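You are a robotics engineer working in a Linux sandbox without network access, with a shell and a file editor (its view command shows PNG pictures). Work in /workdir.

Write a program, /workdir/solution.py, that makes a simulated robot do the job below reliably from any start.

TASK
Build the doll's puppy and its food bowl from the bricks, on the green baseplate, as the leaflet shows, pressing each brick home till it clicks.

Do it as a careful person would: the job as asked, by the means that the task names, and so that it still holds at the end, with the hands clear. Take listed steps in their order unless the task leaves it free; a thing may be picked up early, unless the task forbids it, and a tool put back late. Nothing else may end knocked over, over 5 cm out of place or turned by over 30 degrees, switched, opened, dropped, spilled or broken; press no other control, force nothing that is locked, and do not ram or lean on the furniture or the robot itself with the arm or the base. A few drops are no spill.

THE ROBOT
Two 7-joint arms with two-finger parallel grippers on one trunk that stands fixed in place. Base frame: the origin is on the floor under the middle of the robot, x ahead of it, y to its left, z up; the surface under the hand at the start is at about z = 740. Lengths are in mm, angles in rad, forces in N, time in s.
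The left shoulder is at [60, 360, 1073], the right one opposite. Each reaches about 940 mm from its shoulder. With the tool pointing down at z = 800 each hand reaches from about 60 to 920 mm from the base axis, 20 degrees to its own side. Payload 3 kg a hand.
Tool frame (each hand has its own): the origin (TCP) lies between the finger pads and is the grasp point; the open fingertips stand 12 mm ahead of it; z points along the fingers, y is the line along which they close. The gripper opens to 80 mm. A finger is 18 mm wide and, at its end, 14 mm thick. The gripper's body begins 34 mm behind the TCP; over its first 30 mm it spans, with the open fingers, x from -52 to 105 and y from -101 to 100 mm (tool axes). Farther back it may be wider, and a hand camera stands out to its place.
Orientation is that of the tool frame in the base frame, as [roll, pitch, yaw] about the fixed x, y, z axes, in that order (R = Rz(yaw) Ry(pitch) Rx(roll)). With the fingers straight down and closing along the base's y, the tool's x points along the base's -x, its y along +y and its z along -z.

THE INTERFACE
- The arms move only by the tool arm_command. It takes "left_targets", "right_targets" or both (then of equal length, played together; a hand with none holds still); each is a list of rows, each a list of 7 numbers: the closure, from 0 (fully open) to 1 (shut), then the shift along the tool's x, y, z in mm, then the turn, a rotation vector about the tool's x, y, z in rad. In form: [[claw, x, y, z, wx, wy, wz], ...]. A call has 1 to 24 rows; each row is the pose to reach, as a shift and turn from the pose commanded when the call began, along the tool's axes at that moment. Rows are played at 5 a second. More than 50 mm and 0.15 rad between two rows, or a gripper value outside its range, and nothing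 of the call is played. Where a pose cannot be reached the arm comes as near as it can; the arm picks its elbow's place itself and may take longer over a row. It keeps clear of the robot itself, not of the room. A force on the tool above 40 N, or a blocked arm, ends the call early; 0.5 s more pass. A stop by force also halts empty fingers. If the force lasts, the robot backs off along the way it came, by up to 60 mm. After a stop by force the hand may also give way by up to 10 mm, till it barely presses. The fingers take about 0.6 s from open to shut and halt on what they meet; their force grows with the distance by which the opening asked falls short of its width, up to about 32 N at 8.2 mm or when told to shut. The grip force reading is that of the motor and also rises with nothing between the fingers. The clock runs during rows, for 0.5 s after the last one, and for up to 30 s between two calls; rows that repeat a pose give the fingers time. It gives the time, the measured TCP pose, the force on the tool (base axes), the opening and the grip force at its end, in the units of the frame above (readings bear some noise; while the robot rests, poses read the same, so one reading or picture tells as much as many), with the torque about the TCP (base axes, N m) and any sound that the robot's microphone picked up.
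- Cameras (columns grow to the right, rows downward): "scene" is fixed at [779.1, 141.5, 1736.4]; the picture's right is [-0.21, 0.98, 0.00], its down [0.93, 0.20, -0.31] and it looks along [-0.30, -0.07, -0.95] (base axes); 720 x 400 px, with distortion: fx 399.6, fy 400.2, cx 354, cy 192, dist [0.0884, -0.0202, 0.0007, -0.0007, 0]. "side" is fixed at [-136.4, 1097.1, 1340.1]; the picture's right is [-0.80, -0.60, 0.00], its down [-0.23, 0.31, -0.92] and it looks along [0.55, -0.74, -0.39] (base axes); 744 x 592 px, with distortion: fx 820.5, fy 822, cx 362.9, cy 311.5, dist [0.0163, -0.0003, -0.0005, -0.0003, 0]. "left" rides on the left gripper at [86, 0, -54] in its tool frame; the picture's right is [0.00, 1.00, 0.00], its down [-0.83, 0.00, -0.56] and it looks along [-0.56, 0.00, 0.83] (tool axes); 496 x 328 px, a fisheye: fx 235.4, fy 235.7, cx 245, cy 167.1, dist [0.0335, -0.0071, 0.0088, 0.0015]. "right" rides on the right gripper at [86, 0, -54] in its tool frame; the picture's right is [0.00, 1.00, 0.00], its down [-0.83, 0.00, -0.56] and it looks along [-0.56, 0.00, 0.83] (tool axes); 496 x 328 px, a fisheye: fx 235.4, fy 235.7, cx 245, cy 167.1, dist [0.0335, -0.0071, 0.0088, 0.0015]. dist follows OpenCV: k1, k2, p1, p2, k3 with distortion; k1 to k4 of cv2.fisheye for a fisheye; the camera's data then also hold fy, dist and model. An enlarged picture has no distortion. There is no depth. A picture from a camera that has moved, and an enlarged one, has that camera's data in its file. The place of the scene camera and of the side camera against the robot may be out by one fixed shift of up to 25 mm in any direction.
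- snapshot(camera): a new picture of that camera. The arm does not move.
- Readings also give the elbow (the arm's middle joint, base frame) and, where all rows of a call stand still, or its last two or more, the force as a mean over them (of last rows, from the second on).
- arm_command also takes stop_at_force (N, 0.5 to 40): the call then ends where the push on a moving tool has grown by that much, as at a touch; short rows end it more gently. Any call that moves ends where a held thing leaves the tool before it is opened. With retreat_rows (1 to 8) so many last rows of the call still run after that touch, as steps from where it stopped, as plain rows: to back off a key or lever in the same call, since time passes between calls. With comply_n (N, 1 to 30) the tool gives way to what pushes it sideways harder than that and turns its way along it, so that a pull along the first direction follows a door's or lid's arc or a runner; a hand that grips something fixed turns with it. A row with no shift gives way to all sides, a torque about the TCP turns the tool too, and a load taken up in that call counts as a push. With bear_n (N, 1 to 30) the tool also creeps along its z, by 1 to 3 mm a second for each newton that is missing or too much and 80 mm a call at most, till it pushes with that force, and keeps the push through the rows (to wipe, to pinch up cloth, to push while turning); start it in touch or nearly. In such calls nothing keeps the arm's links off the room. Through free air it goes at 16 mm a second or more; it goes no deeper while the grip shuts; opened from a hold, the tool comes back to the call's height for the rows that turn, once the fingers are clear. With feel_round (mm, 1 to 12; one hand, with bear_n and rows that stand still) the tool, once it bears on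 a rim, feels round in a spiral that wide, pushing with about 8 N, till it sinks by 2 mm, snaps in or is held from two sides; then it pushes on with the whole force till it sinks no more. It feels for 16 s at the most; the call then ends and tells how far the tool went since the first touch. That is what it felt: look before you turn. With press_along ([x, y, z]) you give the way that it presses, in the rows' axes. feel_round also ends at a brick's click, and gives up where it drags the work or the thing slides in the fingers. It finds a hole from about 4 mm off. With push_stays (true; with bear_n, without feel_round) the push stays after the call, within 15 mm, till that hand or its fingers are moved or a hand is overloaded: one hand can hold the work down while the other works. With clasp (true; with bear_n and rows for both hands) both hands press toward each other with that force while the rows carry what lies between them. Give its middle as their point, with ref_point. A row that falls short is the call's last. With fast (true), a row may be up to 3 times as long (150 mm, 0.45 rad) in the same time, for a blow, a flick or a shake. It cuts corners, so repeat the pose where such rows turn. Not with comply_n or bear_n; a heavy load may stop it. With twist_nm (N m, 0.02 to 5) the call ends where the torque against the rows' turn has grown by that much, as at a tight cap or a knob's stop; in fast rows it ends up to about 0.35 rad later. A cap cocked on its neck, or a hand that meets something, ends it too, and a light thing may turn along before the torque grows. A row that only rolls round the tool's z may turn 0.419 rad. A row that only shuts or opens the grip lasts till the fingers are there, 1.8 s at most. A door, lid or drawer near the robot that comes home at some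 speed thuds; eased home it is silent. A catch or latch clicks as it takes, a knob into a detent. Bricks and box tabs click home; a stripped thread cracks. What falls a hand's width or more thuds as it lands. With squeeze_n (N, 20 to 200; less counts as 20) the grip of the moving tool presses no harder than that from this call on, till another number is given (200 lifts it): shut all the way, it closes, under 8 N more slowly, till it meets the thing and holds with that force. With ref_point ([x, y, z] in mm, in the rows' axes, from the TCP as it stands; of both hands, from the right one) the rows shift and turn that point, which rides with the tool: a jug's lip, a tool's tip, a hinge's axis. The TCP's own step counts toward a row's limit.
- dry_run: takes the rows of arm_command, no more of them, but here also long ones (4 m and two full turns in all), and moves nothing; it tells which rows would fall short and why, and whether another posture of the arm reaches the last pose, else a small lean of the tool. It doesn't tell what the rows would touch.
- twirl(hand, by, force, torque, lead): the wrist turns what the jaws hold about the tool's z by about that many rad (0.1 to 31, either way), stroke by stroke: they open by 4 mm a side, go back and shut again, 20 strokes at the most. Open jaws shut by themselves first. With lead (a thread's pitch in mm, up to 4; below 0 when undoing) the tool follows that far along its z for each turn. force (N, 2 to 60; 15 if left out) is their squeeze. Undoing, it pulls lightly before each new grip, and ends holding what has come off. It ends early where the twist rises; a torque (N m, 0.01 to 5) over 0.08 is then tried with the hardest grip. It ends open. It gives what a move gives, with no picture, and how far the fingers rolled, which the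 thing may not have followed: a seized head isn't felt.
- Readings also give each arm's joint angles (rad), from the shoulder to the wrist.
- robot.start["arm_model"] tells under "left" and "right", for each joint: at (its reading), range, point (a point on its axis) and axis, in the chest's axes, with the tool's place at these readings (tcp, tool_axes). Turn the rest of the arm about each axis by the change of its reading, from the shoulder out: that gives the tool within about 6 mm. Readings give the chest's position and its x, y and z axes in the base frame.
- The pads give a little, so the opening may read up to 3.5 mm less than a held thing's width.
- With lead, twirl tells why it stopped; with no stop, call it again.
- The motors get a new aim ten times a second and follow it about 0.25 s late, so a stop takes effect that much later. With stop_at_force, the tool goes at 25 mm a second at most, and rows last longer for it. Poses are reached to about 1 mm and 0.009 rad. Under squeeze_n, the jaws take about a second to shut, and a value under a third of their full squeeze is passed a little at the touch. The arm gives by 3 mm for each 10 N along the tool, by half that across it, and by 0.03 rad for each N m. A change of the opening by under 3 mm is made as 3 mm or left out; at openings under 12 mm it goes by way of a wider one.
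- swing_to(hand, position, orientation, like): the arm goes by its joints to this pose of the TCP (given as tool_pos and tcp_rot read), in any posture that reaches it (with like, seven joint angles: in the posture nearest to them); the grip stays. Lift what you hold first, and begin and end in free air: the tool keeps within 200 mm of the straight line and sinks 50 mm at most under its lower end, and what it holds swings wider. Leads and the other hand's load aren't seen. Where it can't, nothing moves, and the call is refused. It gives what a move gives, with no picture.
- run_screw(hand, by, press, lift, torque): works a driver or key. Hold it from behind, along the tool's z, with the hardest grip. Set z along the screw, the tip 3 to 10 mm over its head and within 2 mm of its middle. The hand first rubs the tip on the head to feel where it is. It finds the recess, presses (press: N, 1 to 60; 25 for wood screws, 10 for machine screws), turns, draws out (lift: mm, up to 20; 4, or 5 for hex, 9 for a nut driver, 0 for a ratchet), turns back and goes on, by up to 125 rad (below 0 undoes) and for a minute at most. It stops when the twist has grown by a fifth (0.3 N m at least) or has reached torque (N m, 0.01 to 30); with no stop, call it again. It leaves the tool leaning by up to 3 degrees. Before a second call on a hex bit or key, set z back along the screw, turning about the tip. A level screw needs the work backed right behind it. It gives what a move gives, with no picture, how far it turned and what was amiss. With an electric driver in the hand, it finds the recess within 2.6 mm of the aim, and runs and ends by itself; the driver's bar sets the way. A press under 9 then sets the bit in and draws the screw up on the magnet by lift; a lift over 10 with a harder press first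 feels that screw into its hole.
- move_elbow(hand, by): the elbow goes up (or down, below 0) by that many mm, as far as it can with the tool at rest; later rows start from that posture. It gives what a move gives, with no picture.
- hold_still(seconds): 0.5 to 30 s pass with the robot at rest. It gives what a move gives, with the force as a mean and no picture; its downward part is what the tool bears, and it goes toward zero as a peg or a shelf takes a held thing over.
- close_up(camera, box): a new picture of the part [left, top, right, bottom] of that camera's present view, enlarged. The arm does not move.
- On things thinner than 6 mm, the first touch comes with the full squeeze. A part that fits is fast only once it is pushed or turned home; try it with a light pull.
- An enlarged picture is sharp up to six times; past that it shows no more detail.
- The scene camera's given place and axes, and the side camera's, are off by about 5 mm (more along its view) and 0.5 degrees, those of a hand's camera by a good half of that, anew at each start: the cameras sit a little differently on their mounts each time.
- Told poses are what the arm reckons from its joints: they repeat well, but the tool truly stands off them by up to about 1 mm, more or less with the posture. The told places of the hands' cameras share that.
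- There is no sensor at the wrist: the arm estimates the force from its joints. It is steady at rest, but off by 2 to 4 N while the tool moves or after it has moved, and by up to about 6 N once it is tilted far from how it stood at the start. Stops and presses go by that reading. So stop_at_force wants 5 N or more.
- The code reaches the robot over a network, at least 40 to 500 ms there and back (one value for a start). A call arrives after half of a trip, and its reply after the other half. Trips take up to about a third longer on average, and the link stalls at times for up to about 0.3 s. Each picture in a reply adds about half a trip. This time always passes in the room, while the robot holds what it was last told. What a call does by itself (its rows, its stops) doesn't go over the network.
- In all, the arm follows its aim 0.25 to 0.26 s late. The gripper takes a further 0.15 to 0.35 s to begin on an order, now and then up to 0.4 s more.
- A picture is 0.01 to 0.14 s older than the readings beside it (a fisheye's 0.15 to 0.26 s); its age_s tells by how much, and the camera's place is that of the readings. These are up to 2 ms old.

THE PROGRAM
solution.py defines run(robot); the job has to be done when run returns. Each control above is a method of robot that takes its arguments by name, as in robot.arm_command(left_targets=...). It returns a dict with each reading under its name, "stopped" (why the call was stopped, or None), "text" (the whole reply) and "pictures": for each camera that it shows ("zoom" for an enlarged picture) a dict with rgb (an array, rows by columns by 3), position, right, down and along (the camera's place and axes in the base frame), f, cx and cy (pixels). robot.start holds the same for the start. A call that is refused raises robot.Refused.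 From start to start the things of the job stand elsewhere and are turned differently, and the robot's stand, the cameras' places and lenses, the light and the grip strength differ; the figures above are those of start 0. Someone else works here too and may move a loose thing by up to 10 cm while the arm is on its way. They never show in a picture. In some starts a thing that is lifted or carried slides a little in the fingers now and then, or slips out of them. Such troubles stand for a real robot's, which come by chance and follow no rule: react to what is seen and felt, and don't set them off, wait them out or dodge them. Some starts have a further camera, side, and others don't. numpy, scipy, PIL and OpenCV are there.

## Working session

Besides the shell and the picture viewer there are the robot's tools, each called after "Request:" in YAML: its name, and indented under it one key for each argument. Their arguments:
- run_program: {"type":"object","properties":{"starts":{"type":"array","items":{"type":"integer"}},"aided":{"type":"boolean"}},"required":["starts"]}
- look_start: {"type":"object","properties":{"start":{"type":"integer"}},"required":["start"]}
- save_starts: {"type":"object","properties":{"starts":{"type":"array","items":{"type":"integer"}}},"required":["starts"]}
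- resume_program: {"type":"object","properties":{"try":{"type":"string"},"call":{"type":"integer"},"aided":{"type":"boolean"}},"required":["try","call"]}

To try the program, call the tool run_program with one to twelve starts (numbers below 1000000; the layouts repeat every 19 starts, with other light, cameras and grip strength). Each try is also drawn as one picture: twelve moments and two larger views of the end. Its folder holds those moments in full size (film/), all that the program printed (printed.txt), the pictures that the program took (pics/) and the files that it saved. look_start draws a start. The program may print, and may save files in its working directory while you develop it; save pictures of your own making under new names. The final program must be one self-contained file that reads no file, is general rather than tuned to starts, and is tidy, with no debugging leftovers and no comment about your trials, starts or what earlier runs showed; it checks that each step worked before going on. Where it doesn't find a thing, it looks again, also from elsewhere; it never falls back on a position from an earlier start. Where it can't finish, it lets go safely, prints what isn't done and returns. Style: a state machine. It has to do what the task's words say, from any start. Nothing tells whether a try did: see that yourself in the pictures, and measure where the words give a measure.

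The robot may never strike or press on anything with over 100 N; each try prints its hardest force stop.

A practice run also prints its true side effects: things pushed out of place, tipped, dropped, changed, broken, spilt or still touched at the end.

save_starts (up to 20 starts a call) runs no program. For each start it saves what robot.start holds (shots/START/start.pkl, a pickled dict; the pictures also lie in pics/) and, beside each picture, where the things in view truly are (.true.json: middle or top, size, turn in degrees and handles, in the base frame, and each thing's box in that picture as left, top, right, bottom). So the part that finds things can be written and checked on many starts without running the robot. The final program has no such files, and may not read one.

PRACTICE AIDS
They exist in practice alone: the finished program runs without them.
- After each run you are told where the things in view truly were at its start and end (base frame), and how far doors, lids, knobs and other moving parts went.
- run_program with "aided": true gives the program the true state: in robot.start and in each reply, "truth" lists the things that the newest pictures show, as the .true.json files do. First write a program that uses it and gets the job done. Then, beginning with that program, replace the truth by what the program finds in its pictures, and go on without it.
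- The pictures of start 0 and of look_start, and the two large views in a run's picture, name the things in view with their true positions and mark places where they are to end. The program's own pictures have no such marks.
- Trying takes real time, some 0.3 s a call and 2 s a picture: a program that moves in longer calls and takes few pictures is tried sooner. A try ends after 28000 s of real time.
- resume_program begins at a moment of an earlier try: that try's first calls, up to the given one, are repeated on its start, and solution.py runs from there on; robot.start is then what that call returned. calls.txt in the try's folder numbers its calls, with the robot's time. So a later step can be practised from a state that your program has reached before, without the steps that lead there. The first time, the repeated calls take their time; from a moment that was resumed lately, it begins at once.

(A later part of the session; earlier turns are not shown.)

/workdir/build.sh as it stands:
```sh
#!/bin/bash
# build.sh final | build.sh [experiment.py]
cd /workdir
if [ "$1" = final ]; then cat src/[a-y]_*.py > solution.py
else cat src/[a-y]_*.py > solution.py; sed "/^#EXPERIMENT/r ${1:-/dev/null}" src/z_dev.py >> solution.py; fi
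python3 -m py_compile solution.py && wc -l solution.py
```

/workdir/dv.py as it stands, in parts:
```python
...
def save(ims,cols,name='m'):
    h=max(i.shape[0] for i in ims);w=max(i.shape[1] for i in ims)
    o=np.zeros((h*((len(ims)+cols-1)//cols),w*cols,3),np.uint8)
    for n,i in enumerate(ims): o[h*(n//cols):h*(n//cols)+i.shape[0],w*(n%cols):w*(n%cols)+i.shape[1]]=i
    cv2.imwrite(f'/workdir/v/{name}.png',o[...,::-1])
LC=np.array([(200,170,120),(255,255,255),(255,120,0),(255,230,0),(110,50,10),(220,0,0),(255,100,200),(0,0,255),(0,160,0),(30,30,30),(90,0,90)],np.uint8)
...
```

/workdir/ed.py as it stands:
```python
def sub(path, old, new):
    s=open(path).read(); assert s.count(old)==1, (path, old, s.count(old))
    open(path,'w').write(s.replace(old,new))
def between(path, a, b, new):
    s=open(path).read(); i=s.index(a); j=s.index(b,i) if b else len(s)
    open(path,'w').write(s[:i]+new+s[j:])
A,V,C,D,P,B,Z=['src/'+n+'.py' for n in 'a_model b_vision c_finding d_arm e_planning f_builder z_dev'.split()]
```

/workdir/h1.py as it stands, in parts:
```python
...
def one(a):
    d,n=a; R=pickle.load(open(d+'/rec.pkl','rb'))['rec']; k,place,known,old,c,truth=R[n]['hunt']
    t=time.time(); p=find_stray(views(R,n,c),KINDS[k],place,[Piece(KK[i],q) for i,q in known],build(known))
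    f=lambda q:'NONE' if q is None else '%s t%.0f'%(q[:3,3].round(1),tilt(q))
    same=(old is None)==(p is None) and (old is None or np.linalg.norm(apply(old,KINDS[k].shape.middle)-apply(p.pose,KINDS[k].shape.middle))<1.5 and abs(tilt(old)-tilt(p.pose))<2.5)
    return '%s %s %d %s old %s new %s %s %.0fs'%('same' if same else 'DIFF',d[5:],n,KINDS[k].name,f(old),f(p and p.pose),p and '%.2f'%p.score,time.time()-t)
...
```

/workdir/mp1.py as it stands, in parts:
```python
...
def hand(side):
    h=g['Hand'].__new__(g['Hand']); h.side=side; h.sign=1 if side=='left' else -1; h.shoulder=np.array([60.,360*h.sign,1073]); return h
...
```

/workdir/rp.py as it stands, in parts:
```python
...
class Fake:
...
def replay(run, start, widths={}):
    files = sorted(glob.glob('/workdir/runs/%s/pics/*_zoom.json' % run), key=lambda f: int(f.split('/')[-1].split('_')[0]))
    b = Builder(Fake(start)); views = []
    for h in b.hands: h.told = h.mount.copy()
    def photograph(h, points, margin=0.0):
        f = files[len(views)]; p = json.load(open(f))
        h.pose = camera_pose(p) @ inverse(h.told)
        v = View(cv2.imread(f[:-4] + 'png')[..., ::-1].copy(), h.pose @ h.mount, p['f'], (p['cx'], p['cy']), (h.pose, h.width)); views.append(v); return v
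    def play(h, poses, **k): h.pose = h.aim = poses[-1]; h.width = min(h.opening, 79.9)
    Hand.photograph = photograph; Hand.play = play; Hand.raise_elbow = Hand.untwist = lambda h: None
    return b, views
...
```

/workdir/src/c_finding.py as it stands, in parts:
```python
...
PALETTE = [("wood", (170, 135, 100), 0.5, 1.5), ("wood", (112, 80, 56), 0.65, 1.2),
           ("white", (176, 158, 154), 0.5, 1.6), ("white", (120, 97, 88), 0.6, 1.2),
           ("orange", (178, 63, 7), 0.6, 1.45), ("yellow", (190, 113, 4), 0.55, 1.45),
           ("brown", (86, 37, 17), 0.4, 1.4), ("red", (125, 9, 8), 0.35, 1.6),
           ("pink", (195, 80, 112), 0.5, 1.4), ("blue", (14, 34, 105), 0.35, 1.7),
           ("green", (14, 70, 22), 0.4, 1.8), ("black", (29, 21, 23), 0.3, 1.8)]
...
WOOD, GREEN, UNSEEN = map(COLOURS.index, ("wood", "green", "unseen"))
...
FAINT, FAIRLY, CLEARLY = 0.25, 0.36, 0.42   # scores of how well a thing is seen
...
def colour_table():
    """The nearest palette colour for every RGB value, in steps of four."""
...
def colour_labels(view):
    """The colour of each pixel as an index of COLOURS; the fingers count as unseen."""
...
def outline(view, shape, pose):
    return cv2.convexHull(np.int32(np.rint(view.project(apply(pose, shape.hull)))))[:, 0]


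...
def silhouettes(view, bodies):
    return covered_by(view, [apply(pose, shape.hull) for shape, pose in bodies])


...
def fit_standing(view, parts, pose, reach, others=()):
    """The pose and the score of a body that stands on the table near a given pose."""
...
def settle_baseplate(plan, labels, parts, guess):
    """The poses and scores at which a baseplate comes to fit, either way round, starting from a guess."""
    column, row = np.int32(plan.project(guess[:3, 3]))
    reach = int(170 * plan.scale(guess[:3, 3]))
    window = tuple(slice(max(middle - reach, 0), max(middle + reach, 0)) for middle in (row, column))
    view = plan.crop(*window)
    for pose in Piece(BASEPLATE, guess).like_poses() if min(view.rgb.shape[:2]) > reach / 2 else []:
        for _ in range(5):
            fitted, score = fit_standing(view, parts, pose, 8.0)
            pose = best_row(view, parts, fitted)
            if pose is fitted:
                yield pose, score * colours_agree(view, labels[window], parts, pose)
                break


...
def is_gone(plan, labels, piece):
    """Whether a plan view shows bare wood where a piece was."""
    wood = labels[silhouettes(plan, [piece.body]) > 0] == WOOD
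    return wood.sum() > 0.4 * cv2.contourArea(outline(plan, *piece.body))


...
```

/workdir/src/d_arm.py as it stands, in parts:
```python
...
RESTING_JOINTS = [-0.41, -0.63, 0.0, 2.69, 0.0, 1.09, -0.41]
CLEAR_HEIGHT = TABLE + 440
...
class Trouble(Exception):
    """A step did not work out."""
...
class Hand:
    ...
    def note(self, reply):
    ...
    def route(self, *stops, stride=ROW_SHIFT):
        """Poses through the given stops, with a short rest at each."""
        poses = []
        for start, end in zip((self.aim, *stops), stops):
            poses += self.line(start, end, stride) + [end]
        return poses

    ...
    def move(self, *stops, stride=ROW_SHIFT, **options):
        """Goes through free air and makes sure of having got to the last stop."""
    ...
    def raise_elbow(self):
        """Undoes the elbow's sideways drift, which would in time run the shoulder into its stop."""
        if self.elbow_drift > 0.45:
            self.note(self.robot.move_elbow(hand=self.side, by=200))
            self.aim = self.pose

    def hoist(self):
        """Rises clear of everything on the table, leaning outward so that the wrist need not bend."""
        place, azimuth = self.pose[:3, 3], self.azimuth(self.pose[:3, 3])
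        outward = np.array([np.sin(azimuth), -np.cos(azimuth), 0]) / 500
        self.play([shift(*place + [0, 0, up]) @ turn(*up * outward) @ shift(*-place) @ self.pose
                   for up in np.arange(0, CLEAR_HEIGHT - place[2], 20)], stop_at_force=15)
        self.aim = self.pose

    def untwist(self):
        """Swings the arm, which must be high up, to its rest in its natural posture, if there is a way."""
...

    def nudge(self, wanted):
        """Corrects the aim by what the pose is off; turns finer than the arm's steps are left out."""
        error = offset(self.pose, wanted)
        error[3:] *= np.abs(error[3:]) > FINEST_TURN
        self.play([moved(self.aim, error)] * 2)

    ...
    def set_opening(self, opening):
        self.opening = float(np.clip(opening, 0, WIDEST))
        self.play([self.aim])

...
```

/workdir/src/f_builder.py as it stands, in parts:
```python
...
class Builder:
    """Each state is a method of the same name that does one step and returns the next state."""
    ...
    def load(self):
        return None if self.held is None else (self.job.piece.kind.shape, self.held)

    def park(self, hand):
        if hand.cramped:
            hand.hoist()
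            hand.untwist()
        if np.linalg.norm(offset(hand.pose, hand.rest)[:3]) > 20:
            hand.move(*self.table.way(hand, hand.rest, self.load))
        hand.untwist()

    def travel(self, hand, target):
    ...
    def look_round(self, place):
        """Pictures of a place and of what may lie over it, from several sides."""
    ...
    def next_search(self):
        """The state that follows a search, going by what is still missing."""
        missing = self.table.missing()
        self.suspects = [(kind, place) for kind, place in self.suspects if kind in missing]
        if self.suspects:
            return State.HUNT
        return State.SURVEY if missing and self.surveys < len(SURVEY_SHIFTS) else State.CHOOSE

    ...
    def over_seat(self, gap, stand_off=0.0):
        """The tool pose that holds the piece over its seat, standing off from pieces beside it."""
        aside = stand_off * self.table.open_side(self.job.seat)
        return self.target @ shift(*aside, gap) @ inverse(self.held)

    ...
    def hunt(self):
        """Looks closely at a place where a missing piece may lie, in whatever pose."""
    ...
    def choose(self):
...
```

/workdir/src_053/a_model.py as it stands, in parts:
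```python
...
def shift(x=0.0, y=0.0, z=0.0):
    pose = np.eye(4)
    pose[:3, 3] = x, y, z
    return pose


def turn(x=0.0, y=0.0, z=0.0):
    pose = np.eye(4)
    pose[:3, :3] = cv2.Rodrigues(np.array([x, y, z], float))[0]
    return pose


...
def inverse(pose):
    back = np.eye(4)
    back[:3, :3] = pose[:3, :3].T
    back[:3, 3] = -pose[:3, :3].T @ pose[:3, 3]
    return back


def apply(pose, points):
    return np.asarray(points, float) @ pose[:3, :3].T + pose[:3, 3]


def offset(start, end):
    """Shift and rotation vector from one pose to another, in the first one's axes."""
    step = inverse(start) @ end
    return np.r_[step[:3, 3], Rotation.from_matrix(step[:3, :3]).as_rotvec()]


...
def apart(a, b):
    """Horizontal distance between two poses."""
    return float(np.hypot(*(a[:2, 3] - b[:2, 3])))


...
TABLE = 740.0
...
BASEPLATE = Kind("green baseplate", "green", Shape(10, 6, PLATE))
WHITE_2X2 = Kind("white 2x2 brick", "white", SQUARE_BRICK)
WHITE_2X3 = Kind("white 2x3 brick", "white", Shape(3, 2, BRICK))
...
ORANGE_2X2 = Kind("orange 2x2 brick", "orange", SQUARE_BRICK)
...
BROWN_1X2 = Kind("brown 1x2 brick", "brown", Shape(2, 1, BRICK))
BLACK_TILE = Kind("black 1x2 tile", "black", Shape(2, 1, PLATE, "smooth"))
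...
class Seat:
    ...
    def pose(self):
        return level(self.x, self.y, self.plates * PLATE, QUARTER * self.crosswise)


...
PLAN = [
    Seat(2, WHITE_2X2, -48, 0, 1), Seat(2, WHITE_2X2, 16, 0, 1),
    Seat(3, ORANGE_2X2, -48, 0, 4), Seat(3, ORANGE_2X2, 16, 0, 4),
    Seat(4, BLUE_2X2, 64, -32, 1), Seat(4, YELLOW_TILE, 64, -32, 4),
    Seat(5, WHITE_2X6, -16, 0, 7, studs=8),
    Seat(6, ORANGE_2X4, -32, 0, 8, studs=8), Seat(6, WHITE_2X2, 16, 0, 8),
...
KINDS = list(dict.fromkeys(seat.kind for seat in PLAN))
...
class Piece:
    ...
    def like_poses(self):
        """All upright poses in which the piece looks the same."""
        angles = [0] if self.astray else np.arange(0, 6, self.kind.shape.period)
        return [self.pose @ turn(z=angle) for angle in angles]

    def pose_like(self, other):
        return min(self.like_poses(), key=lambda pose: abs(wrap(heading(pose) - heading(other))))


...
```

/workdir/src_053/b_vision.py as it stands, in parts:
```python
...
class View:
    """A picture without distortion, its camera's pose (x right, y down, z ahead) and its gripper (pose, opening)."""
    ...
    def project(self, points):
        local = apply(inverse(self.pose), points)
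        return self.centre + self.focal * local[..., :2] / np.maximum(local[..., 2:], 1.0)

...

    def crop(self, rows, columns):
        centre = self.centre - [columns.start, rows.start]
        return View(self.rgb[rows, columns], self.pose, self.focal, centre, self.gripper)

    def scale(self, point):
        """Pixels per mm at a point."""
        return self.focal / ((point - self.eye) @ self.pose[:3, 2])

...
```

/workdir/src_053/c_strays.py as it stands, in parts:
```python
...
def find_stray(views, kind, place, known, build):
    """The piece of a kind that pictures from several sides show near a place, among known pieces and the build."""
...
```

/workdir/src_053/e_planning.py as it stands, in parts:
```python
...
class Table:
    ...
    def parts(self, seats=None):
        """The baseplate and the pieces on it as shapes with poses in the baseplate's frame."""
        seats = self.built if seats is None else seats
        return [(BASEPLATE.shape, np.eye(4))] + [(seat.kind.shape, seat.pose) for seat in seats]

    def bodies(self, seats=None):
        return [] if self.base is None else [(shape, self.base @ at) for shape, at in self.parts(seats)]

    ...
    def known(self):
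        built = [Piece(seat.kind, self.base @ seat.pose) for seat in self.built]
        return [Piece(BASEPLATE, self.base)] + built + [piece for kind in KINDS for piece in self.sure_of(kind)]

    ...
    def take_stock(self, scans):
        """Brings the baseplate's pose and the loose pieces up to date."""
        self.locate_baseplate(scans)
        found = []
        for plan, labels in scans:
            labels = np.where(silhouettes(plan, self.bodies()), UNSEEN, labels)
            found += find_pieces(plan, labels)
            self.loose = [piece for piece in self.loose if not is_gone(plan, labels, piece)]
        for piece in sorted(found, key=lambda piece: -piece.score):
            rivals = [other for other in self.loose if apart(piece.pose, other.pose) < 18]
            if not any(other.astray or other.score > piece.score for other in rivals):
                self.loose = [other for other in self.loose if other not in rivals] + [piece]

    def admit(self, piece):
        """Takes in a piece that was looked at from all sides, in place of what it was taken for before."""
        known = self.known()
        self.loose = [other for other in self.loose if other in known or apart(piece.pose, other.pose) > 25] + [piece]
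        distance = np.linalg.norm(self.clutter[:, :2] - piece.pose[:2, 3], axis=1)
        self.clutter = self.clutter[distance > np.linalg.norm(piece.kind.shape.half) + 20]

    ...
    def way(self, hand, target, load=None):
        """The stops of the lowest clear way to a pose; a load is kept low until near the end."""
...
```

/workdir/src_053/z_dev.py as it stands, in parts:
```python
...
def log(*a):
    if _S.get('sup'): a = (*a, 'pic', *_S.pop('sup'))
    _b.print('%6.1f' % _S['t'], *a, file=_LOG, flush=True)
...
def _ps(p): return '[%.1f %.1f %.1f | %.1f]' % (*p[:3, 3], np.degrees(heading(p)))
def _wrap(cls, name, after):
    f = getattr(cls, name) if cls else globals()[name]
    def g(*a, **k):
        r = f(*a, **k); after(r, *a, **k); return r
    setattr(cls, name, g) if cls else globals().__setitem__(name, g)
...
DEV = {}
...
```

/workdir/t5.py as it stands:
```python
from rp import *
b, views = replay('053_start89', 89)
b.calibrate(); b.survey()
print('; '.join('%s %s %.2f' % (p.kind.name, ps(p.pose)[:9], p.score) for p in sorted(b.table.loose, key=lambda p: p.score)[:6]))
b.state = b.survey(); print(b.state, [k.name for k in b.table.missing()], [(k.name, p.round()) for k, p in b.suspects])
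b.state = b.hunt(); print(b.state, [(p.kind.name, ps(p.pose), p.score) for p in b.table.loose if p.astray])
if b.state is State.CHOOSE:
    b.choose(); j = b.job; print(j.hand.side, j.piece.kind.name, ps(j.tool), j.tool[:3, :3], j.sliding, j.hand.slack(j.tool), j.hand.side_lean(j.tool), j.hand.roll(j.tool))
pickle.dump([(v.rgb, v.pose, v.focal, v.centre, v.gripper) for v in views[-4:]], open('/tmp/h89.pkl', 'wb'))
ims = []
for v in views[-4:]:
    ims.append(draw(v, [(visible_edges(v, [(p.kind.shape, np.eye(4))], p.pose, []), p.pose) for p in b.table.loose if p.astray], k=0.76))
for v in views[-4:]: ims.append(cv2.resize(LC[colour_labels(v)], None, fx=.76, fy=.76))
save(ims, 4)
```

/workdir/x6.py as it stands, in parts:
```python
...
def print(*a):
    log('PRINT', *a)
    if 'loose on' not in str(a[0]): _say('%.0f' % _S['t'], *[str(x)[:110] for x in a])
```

```bash
cd /workdir && python3 - <<'EOF'
from ed import *
between(D, '    def hoist(self):', '    def nudge(self, wanted):', '''    def swing_home(self):
        """Goes by the joints to the resting pose in the arm's natural posture, if there is a way."""
        angles = Rotation.from_matrix(self.rest[:3, :3]).as_euler("xyz")
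        with suppress(self.robot.Refused):
            self.note(self.robot.swing_to(hand=self.side, position=self.rest[:3, 3].tolist(),
                                          orientation=angles.tolist(), like=RESTING_JOINTS))
        self.aim, self.shortfalls = self.pose, 0

    def unwind(self):
        """Frees a cramped arm: it rises clear of everything, leaning outward to spare the wrist, and swings home."""
        place, azimuth = self.pose[:3, 3], self.azimuth(self.pose[:3, 3])
        outward = np.array([np.sin(azimuth), -np.cos(azimuth), 0]) / 500
        self.play([shift(*place + [0, 0, up]) @ turn(*up * outward) @ shift(*-place) @ self.pose
                   for up in np.arange(0, CLEAR_HEIGHT - place[2], 20)], stop_at_force=15)
        self.swing_home()

''')
sub(B, '''            hand.hoist()
            hand.untwist()
        if np.linalg.norm(offset(hand.pose, hand.rest)[:3]) > 20:
            hand.move(*self.table.way(hand, hand.rest, self.load))
        hand.untwist()
''', '''            hand.unwind()
        if np.linalg.norm(offset(hand.pose, hand.rest)[:3]) > 20:
            hand.move(*self.table.way(hand, hand.rest, self.load))
        hand.raise_elbow()
        if hand.elbow_drift > 0.5:
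            hand.swing_home()
''')
EOF
sed -i 's/Hand.raise_elbow = Hand.untwist = /Hand.raise_elbow = Hand.swing_home = /' rp.py
grep -h "HUNT .* -> \[" runs/0{25,28,30,32,33,35,52}*/log.txt | python3 -c "
import sys,re,numpy as np
d=[]
for l in sys.stdin:
    m=re.search(r'HUNT (.*) at \[ *(-?[\d.]+) +(-?[\d.]+)\].*-> \[(-?[\d.]+) (-?[\d.]+) (-?[\d.]+).*tilt (\d+) score ([\d.]+)',l)
    x,y,a,b,z,t,s=map(float,m.groups()[1:]); d.append((round(float(np.hypot(x-a,y-b))),m.group(1),z,t,s))
print(len(d)); print(sorted(d,reverse=True)[:22])"
```

```text
339
[(116, 'brown 1x2 brick', 749.4, 91.0, 0.66), (107, 'brown 1x2 brick', 747.6, 91.0, 0.57), (99, 'brown 1x2 brick', 776.6, 105.0, 0.42), (94, 'orange 2x4 plate', 840.4, 4.0, 0.62), (87, 'brown 1x2 brick', 748.4, 69.0, 0.52), (78, 'brown 1x2 brick', 765.0, 92.0, 0.5), (70, 'brown 1x2 brick', 748.8, 92.0, 0.46), (38, 'orange 2x2 brick', 763.4, 179.0, 0.8), (24, 'orange sloped brick', 764.3, 1.0, 0.7), (23, 'brown 1x2 brick', 748.2, 91.0, 0.68), (21, 'brown 2x2 tile', 746.3, 180.0, 0.84), (21, 'brown 2x2 tile', 746.3, 180.0, 0.81), (20, 'brown 2x2 tile', 746.3, 180.0, 0.79), (18, 'brown 1x2 brick', 747.9, 90.0, 0.59), (17, 'white 2x2 brick', 771.9, 1.0, 0.71), (16, 'brown 2x2 tile', 746.2, 180.0, 0.74), (15, 'brown 2x2 tile', 746.5, 180.0, 0.83), (15, 'brown 2x2 tile', 746.3, 180.0, 0.78), (15, 'brown 1x2 brick', 746.6, 91.0, 0.59), (13, 'orange sloped brick', 750.2, 0.0, 0.65), (13, 'orange sloped brick', 740.0, 0.0, 0.8), (13, 'blue 2x2 brick', 765.8, 91.0, 0.55)]
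```

```bash
cat /tmp/bash_jobs.1000/67fca04feed0/stdout /tmp/bash_jobs.1000/67fca04feed0/stderr
```

```text
c missing [(48, ['black 1x2 tile']), (86, ['black 1x2 tile']), (43, ['red 2x2 plate']), (70707, ['brown 1x2 brick'])]
  lowest [((0.28), 48, 10, 'black 1x2 tile'), ((0.32), 86, 10, 'black 1x2 tile'), ((0.35), 70707, 8, 'brown 1x2 brick'), ((0.36), 43, 5, 'red 2x2 plate'), ((0.37), 86, 10, 'orange 2x2 brick'), ((0.37), 92, 16, 'black 1x2 tile'), ((0.38), 88, 12, 'brown 1x2 brick'), ((0.38), 92, 16, 'orange sloped brick'), ((0.39), 70707, 8, 'blue 2x2 brick'), ((0.39), 70707, 8, 'brown 1x2 brick'), ((0.4), 36, 17, 'black 1x2 tile'), ((0.4), 48, 10, 'blue 2x2 brick')]
  extras 7 [(0.34, 79.0, 3.0, 'white 2x2 brick', 609.0, 436.0), (0.28, 888889.0, 12.0, 'black 1x2 tile', 337.0, 46.0), (0.28, 333334.0, 17.0, 'black 1x2 tile', 336.0, 50.0), (0.28, 88.0, 12.0, 'black 1x2 tile', 335.0, 45.0), (0.27, 20482.0, 0.0, 'black 1x2 tile', 336.0, 48.0), (0.27, 95.0, 0.0, 'black 1x2 tile', 338.0, 35.0), (0.26, 271828.0, 14.0, 'black 1x2 tile', 336.0, 50.0)]
  mean/p5 {'white 2x2 br': (0.67, 0.51), 'orange 2x2 b': (0.62, 0.48), 'blue 2x2 bri': (0.61, 0.43), 'yellow 2x2 t': (0.6, 0.5), 'white 2x6 pl': (0.71, 0.54), 'orange 2x4 b': (0.64, 0.51), 'brown 2x2 ti': (0.62, 0.48), 'red 2x2 plat': (0.64, 0.5), 'orange slope': (0.59, 0.45), 'white 2x3 br': (0.67, 0.55), 'orange 2x4 p': (0.67, 0.55), 'black 1x2 ti': (0.55, 0.4), 'brown 1x2 br': (0.6, 0.42), 'pink 2x2 pla': (0.65, 0.53)}
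  leaf 284857 clutter 294284
((-0.11), 44, 'blue 2x2 brick', False, 0.3, [441.0, 55.0])
((-0.03), 42, 'blue 2x2 brick', False, 0.0, [519.0, 220.0])
((-0.02), 80, 'blue 2x2 brick', False, 0.0, [519.0, 220.0])
((-0.01), 1013, 'pink 2x2 plate', False, 0.0, [425.0, 380.0])

real	9m46.104s
user	19m0.711s
sys	0m2.721s
```

```bash
cd /workdir && python3 - <<'EOF'
from ed import *
between(B, '    def hunt(self):', '    def choose(self):', '''    def hunt(self):
        """Looks closely at a place where a missing piece may lie, in whatever pose.

        What shows only at the edge of the pictures is looked at again before it is believed.
        """
        table, (kind, place) = self.table, self.suspects.pop(0)
        for _ in range(2):
            views = self.look_round(place)
            piece = find_stray(views, kind, place, table.known(), table.bodies()) if len(views) > 1 else None
            if piece is None:
                break
            if apart(piece.pose, shift(*place)) < 45:
                table.admit(piece)
                break
            place = piece.pose[:3, 3]
        return self.next_search()

''')
EOF
cat h1.py; tail -5 h1.out; cat > sv7.py <<'EOF'
from dv import *
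o = {}
for k in (0, 1): o |= pickle.load(open('/tmp/sv_c_%d.out' % k, 'rb'))
res = []; K = {k.name: k for k in KINDS}
for n, r in o.items():
    for i, p in enumerate(pickle.load(open('/tmp/sv/%d.pkl' % n, 'rb'))):
        v = View(*p); lab = colour_labels(v)
        for k, pose, s in r['loose']:
            if s > .36:
                b = K[k].shape, pose; res.append((round(float((lab[silhouettes(v, [b]) > 0] == WOOD).sum() / cv2.contourArea(outline(v, *b))), 2), n, i, k))
print(sorted(res, reverse=True)[:14])
v = View(*pickle.load(open('/tmp/sv/79.pkl', 'rb'))[0]); c, r = np.int32(v.project(np.array([609., 436, 750]))); w = (slice(r - 200, r + 200), slice(c - 250, c + 250))
save([cv2.convertScaleAbs(v.rgb[w], alpha=1.4), LC[colour_labels(v)[w]]], 2)
EOF
python3 sv7.py
```

```text
# re-run recorded hunts offline
from dv import *
from multiprocessing import Pool
KK=KINDS+[BASEPLATE]
def tilt(q): return np.degrees(np.arccos(np.clip(q[2,2],-1,1)))
def views(R,n,c): return [View(cv2.imdecode(r['jpg'],1),r['pose'],r['f'],r['c'],(r['tool'],r['w'])) for r in R[n:n+c]]
def build(known): return [(KK[i].shape,q) for i,q in known if KK[i] is BASEPLATE or q[2,3]>741 and q[2,2]>.9999]
def one(a):
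    d,n=a; R=pickle.load(open(d+'/rec.pkl','rb'))['rec']; k,place,known,old,c,truth=R[n]['hunt']
    t=time.time(); p=find_stray(views(R,n,c),KINDS[k],place,[Piece(KK[i],q) for i,q in known],build(known))
    f=lambda q:'NONE' if q is None else '%s t%.0f'%(q[:3,3].round(1),tilt(q))
    same=(old is None)==(p is None) and (old is None or np.linalg.norm(apply(old,KINDS[k].shape.middle)-apply(p.pose,KINDS[k].shape.middle))<1.5 and abs(tilt(old)-tilt(p.pose))<2.5)
    return '%s %s %d %s old %s new %s %s %.0fs'%('same' if same else 'DIFF',d[5:],n,KINDS[k].name,f(old),f(p and p.pose),p and '%.2f'%p.score,time.time()-t)
if __name__=='__main__':
    J=[]
    for d in sorted(sum((glob.glob('runs/%s*'%a) for a in sys.argv[1:]),[])):
        ns=[r['n'] for r in pickle.load(open(d+'/rec.pkl','rb'))['rec'] if 'hunt' in r]
        J+=[(d,n) for n in ns[:12]]
    with Pool(2) as P_:
        for s in P_.imap(one,J): print(s,flush=True)
same 028_start9 157 brown 2x2 tile old [586.8 296.9 740. ] t0 new [586.8 296.9 740. ] t0 0.76 4s
same 028_start9 220 orange 2x4 plate old [520.7 -13.1 740. ] t0 new [520.7 -13.1 740. ] t0 0.76 10s
DIFF 028_start9 240 black 1x2 tile old [489.1 205.2 740.8] t4 new [489.1 205.2 740. ] t0 0.61 14s
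DIFF 028_start9 244 black 1x2 tile old [ 512.5 -106.7  739.9] t3 new [ 512.5 -106.7  740. ] t0 0.76 11s
same 028_start9 248 black 1x2 tile old [ 512.2 -106.2  740. ] t0 new [ 512.3 -106.2  740. ] t0 0.76 8s
[(0.52, 61, 0, 'orange sloped brick'), (0.5, 80, 0, 'orange sloped brick'), (0.5, 73, 3, 'orange sloped brick'), (0.5, 35, 3, 'orange sloped brick'), (0.49, 92, 3, 'orange sloped brick'), (0.47, 404040, 2, 'orange sloped brick'), (0.47, 42, 0, 'orange sloped brick'), (0.44, 66, 0, 'brown 1x2 brick'), (0.43, 777778, 1, 'brown 2x2 tile'), (0.42, 600613, 0, 'orange sloped brick'), (0.42, 42, 1, 'brown 1x2 brick'), (0.41, 80, 1, 'brown 1x2 brick'), (0.4, 314159, 1, 'brown 2x2 tile'), (0.4, 95, 0, 'white 2x2 brick')]
```

View /workdir/v/m.png

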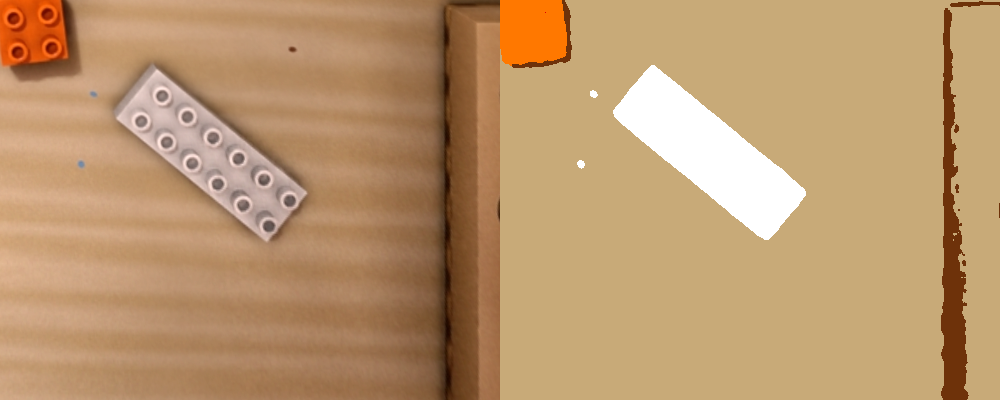

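```bash
cd /workdir && python3 - <<'EOF'
from ed import *
sub(V, '''    def crop(self, rows, columns):''', '''    def window(self, point, reach):
        """The rows and the columns that lie within so many mm of a point."""
        pixels = int(reach * self.scale(point))
        return tuple(slice(max(at - pixels, 0), max(at + pixels, 0)) for at in np.int32(self.project(point))[::-1])

    def crop(self, rows, columns):''')
sub(C, '''    column, row = np.int32(plan.project(guess[:3, 3]))
    reach = int(170 * plan.scale(guess[:3, 3]))
    window = tuple(slice(max(middle - reach, 0), max(middle + reach, 0)) for middle in (row, column))
    view = plan.crop(*window)
    for pose in Piece(BASEPLATE, guess).like_poses() if min(view.rgb.shape[:2]) > reach / 2 else []:
''', '''    window = plan.window(guess[:3, 3], 170)
    view = plan.crop(*window)
    if min(view.rgb.shape[:2]) < 85 * plan.scale(guess[:3, 3]):
        return
    for pose in Piece(BASEPLATE, guess).like_poses():
''')
sub(C, '''    """Whether a plan view shows bare wood where a piece was."""
    wood = labels[silhouettes(plan, [piece.body]) > 0] == WOOD
    return wood.sum() > 0.4 * cv2.contourArea(outline(plan, *piece.body))
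''', '''    """Whether a plan view shows the wood's colour where a piece was, and not its edges."""
    wood = labels[silhouettes(plan, [piece.body]) > 0] == WOOD
    if wood.sum() < 0.4 * cv2.contourArea(outline(plan, *piece.body)):
        return False
    view = plan.crop(*plan.window(piece.pose[:3, 3], 90))
    return fit_standing(view, [(piece.kind.shape, np.eye(4))], piece.pose, 3.0)[1] < FAIRLY
''')
sub(A, '''    def pose_like(self, other):''', '''    def covers(self, other):
        """Whether another piece's middle lies so near that the two cannot both be there."""
        place = np.abs(apply(inverse(self.pose), other.pose[:3, 3])[:2])
        return apart(self.pose, other.pose) < 18 or not self.astray and (place < self.kind.shape.half).all()

    def pose_like(self, other):''')
sub(P, 'if apart(piece.pose, other.pose) < 18]', 'if piece.covers(other) or other.covers(piece)]')
EOF
cat > sv8.py <<'EOF'
# is_gone: true pieces must stay; pieces put on bare wood must go
from dv import *
o = {}
for k in (0, 1): o |= pickle.load(open('/tmp/sv_c_%d.out' % k, 'rb'))
K = {k.name: k for k in KINDS}; lost = []; ghosts = []; tot = 0; rng = np.random.default_rng(0)
for n, r in list(o.items())[int(sys.argv[1])::2]:
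    for i, p in enumerate(pickle.load(open('/tmp/sv/%d.pkl' % n, 'rb'))):
        v = View(*p); lab = colour_labels(v)
        for k, pose, s in r['loose']:
            if s > .36:
                if is_gone(v, lab, Piece(K[k], pose)): lost.append((n, i, k, round(s, 2)))
                if i % 2 == 0 and rng.random() < .3:
                    q = shift(*rng.uniform(-60, 60, 2)) @ pose; b = K[k].shape, q
                    if (lab[silhouettes(v, [b]) > 0] == WOOD).sum() > .4 * cv2.contourArea(outline(v, *b)):
                        tot += 1
                        if not is_gone(v, lab, Piece(K[k], q)): ghosts.append((n, k, round(apart(q, pose))))
print('lost', lost, 'ghosts', ghosts, 'of', tot)
EOF
export OMP_NUM_THREADS=1; time (python3 sv8.py 0 & python3 sv8.py 1; wait) | sed 's/np.float64//g'; python3 t5.py
```

```text
lost [] ghosts [] of 235
lost [] ghosts [] of 239
brown 1x2 brick [420 343  0.54; black 1x2 tile [486 17 7 0.56; orange 2x2 brick [419 89 7 0.58; orange 2x4 brick [545 -204 0.59; orange 2x2 brick [414 30 7 0.62; yellow 2x2 tile [569 -133 0.63
State.CHOOSE [] []
real	0m17.640s
user	0m33.928s
sys	0m0.428s
Traceback (most recent call last):
  File "/workdir/t5.py", line 6, in <module>
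    b.state = b.hunt(); print(b.state, [(p.kind.name, ps(p.pose), p.score) for p in b.table.loose if p.astray])
              ~~~~~~^^
  File "<string>", line 1997, in hunt
IndexError: pop from empty list
```

```bash
cd /workdir && export OMP_NUM_THREADS=1; timeout 570 python3 h1.py 032 035 052 > h1.out; wc -l h1.out; grep DIFF h1.out
```

```text
71 h1.out
DIFF 032_start10 60 black 1x2 tile old [ 449.  -192.4  753.5] t112 new NONE None 17s
```

```bash
cd /workdir && tail -2 h1.out && cat > h3.py <<'EOF'
from h1 import *
import dv
d, n = sys.argv[1], int(sys.argv[2]); R = pickle.load(open(d + '/rec.pkl', 'rb'))['rec']; k, place, known, old, c, truth = R[n]['hunt']
vs = views(R, n, c); new = dv.COLOUR_TABLE; print(one((d, n)))
A = [LC[colour_labels(v)] for v in vs]
del dv.PALETTE[3]; dv.COLOUR_TABLE = dv.colour_table(); print(one((d, n)))
B = [LC[colour_labels(v)] for v in vs]
def cut(v, im):
    u = np.int32(v.project(old[:3, 3])); return cv2.resize(np.ascontiguousarray(im[max(u[1] - 80, 0):u[1] + 80, max(u[0] - 80, 0):u[0] + 80]), (320, 320))
save([cut(v, cv2.convertScaleAbs(v.rgb, alpha=1.5)) for v in vs] + [cut(v, a) for v, a in zip(vs, A)] + [cut(v, a) for v, a in zip(vs, B)], 4)
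EOF
python3 h3.py runs/032_start10 60; grep -n "HUNT black" runs/032_start10/log.txt | head
```

```text
same 032_start16 133 white 2x2 brick old [ 687.1 -107.   740. ] t0 new [ 687.1 -107.   740. ] t0 0.80 13s
same 032_start16 183 white 2x3 brick old [640.7 196.6 756.1] t90 new [640.7 196.6 756.1] t90 0.62 31s
DIFF 032_start10 60 black 1x2 tile old [ 449.  -192.4  753.5] t112 new NONE None 18s
DIFF 032_start10 60 black 1x2 tile old [ 449.  -192.4  753.5] t112 new NONE None 19s
31:  88.5    HUNT black 1x2 tile at [547. -32.] pics 52.. -> None
38: 129.9    HUNT black 1x2 tile at [593. -43.] pics 56.. -> None
45: 160.6    HUNT black 1x2 tile at [ 453. -193.] pics 60.. -> [449.0 -192.4 753.5 | -40.5] tilt 112 score 0.44
533:1050.4    HUNT black 1x2 tile at [ 318. -181.] pics 187.. -> None
540:1086.4    HUNT black 1x2 tile at [ 443. -204.] pics 191.. -> None
547:1109.8    HUNT black 1x2 tile at [ 304. -122.] pics 195.. -> None
554:1147.1    HUNT black 1x2 tile at [ 308. -216.] pics 199.. -> None
561:1190.0    HUNT black 1x2 tile at [ 327. -271.] pics 203.. -> None
```

View /workdir/v/m.png

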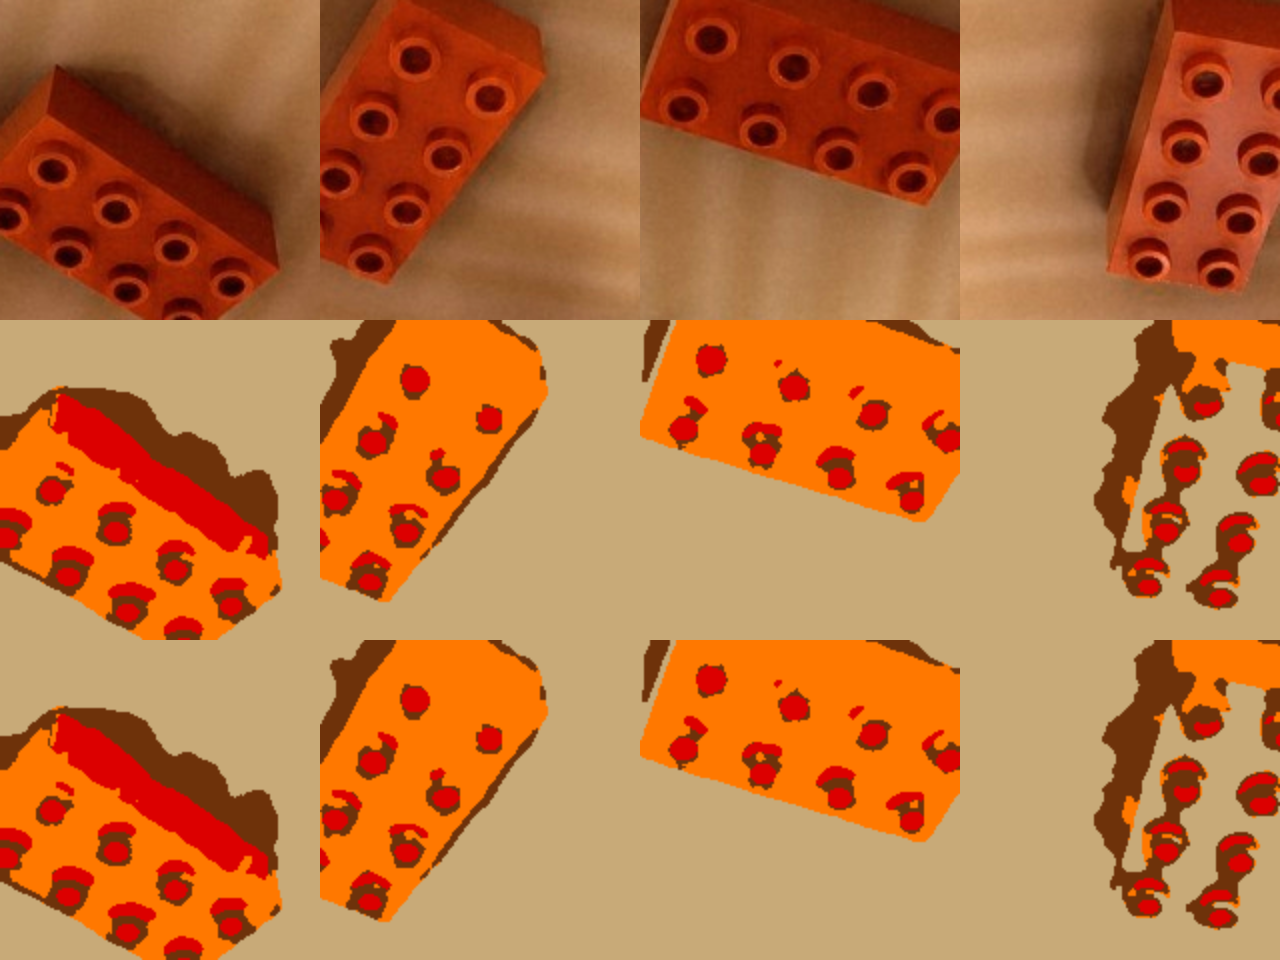

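```bash
cd /workdir && cat x5.py; cat rs.py
```

```text
DEV.update(troubles=30,lines=0)
_ap=Builder.approach; _rng=None
def _a(b):
    global _rng
    T=b.table;job=b.job;h=job.hand
    if _rng is None: _rng=np.random.default_rng(int(abs(b.robot.start['left_tool_pos'][0])*10)+SEED)
    k=PLAN.index(job.seat)
    if k in _S.setdefault('done',[]) or _rng.random()>0.4 or len(_S['done'])>=7: return _ap(b)
    _S['done'].append(k)
    top=max(at[2,3]+s.top for s,at in T.parts()); gap=max(30.,top+14-job.seat.pose[2,3]); b.target=T.base@job.seat.pose
    end=b.over_seat(gap); stops=T.way(h,end,b.load); poses=h.route(*stops)
    far=[i for i,p in enumerate(poses) if apart(p,end)<_rng.choice([20,60,110,200])]
    h.play(poses[:far[0]+1]); log('DROP at',_ps(h.pose))
    h.opening=min(80,job.opening+10); h.play(poses[far[0]:far[0]+2] if _rng.random()<.5 else [h.aim]); h.set_opening(job.opening+10); h.set_opening(0)
    raise Trouble('DROP %d %s from %s'%(k,job.seat.kind.name,_ps(h.pose)))
Builder.approach=_a; SEED=7
# rs.py RUN : short digest of troubles per start
import sys,glob,re
for d in sorted(glob.glob('runs/%s_start*'%sys.argv[1]),key=lambda d:int(d.split('start')[1])):
    out=[]
    for l in open(d+'/log.txt'):
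        t=l[:6].strip().split('.')[0]
        if 'PRINT' in l and 'not done: step' not in l:
            m=l.split('PRINT ')[1].strip()
            if 'DROP' in m: out.append('\n  %s DROP %s:'%(t,re.search(r'DROP (\d+)',m)[1]))
            elif 'left the tool' in m: out.append('\n  %s SLIP in %s:'%(t,m.split(':')[0]))
            else: out.append('\n  %s ! %s'%(t,m[:110]))
        elif 'HUNT ' in l and '->' in l:
            m=re.search(r'pics (\d+).. -> (.*)',l); r=re.search(r'(\S+) \| \S+ tilt (\d+) score (\S+)',m[2])
            out.append('h%s(%s)'%(m[1],'z%.0f t%s s%s'%(float(r[1])-740,r[2],r[3]) if r else 'NONE'))
        elif 'RESCUE' in l: out.append('SHOVE' if 'shove 1' in l else 'R')
        elif ' SURVEY' in l and float(t)>30: out.append('SURVEY')
        elif ' TAMP' in l: out.append('\n  %s TAMP'%t)
        elif 'Traceback' in l: out.append('TRACEBACK')
    print(d.split('_')[1],open(d+'/printed.txt').read().strip().split('\n')[-1],*out)
```

```bash
cd /workdir && cat > x8.py <<'EOF'
DEV.update(troubles=36,lines=0)
_ap=Builder.approach; _rng=np.random.default_rng(5)
def _a(b):
    T=b.table;job=b.job;h=job.hand
    k=PLAN.index(job.seat)
    if k not in _S.setdefault('cr',[]) and len(_S['cr'])<2 and _rng.random()<0.1:
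        _S['cr'].append(k); h.shortfalls=2; log('PRINT FAKE CRAMP holding'); return _ap(b)
    if k in _S.setdefault('done',[]) or _rng.random()>0.2 or len(_S['done'])>=4: return _ap(b)
    _S['done'].append(k)
    top=max(at[2,3]+s.top for s,at in T.parts()); gap=max(30.,top+14-job.seat.pose[2,3]); b.target=T.base@job.seat.pose
    end=b.over_seat(gap); stops=T.way(h,end,b.load); poses=h.route(*stops)
    far=[i for i,p in enumerate(poses) if apart(p,end)<_rng.choice([60,110,200])]
    h.play(poses[:far[0]+1]); log('DROP at',_ps(h.pose))
    h.opening=min(80,job.opening+10); h.play(poses[far[0]:far[0]+2] if _rng.random()<.5 else [h.aim]); h.set_opening(job.opening+10); h.set_opening(0)
    raise Trouble('DROP %d %s from %s'%(k,job.seat.kind.name,_ps(h.pose)))
Builder.approach=_a
_ch=Builder.choose
def _c(b):
    global _rng
    T=b.table
    if not _S.get('forced'):
        _S['forced']=1; _rng=np.random.default_rng(int(abs(b.robot.start['left_tool_pos'][0])*10)+11)
        foot=T.leaflets[(T.leaflets[:,2]<TABLE+1)&(T.leaflets[:,1]<330)]
        for kind in (WHITE_2X2,[ORANGE_2X2,BROWN_1X2,WHITE_2X3,BLACK_TILE][_rng.integers(4)]):
            place=foot[_rng.integers(len(foot))]-[_rng.uniform(10,90),0,0]; n=len(T.loose); keep=list(T.loose)
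            b.suspects=[(kind,place)]; b.hunt(); log('PRINT FORCED',kind.name,'admitted',len([p for p in T.loose if p not in keep])); T.loose=keep
    elif b.job and len(T.built) in (9,17) and len(T.built) not in _S.setdefault('cc',[]):
        _S['cc'].append(len(T.built)); b.job.hand.shortfalls=2; raise Trouble('FAKE CRAMP over the puppy')
    return _ch(b)
Builder.choose=_c
_wrap(Hand,'unwind',lambda r,h:log('   UNWOUND',h.side,_ps(h.pose),h.wrist_twist))
EOF
cp -r src src_063; ./build.sh x8.py; awk 'length>120' src/[a-y]_*.py
```

```text
2388 solution.py
```

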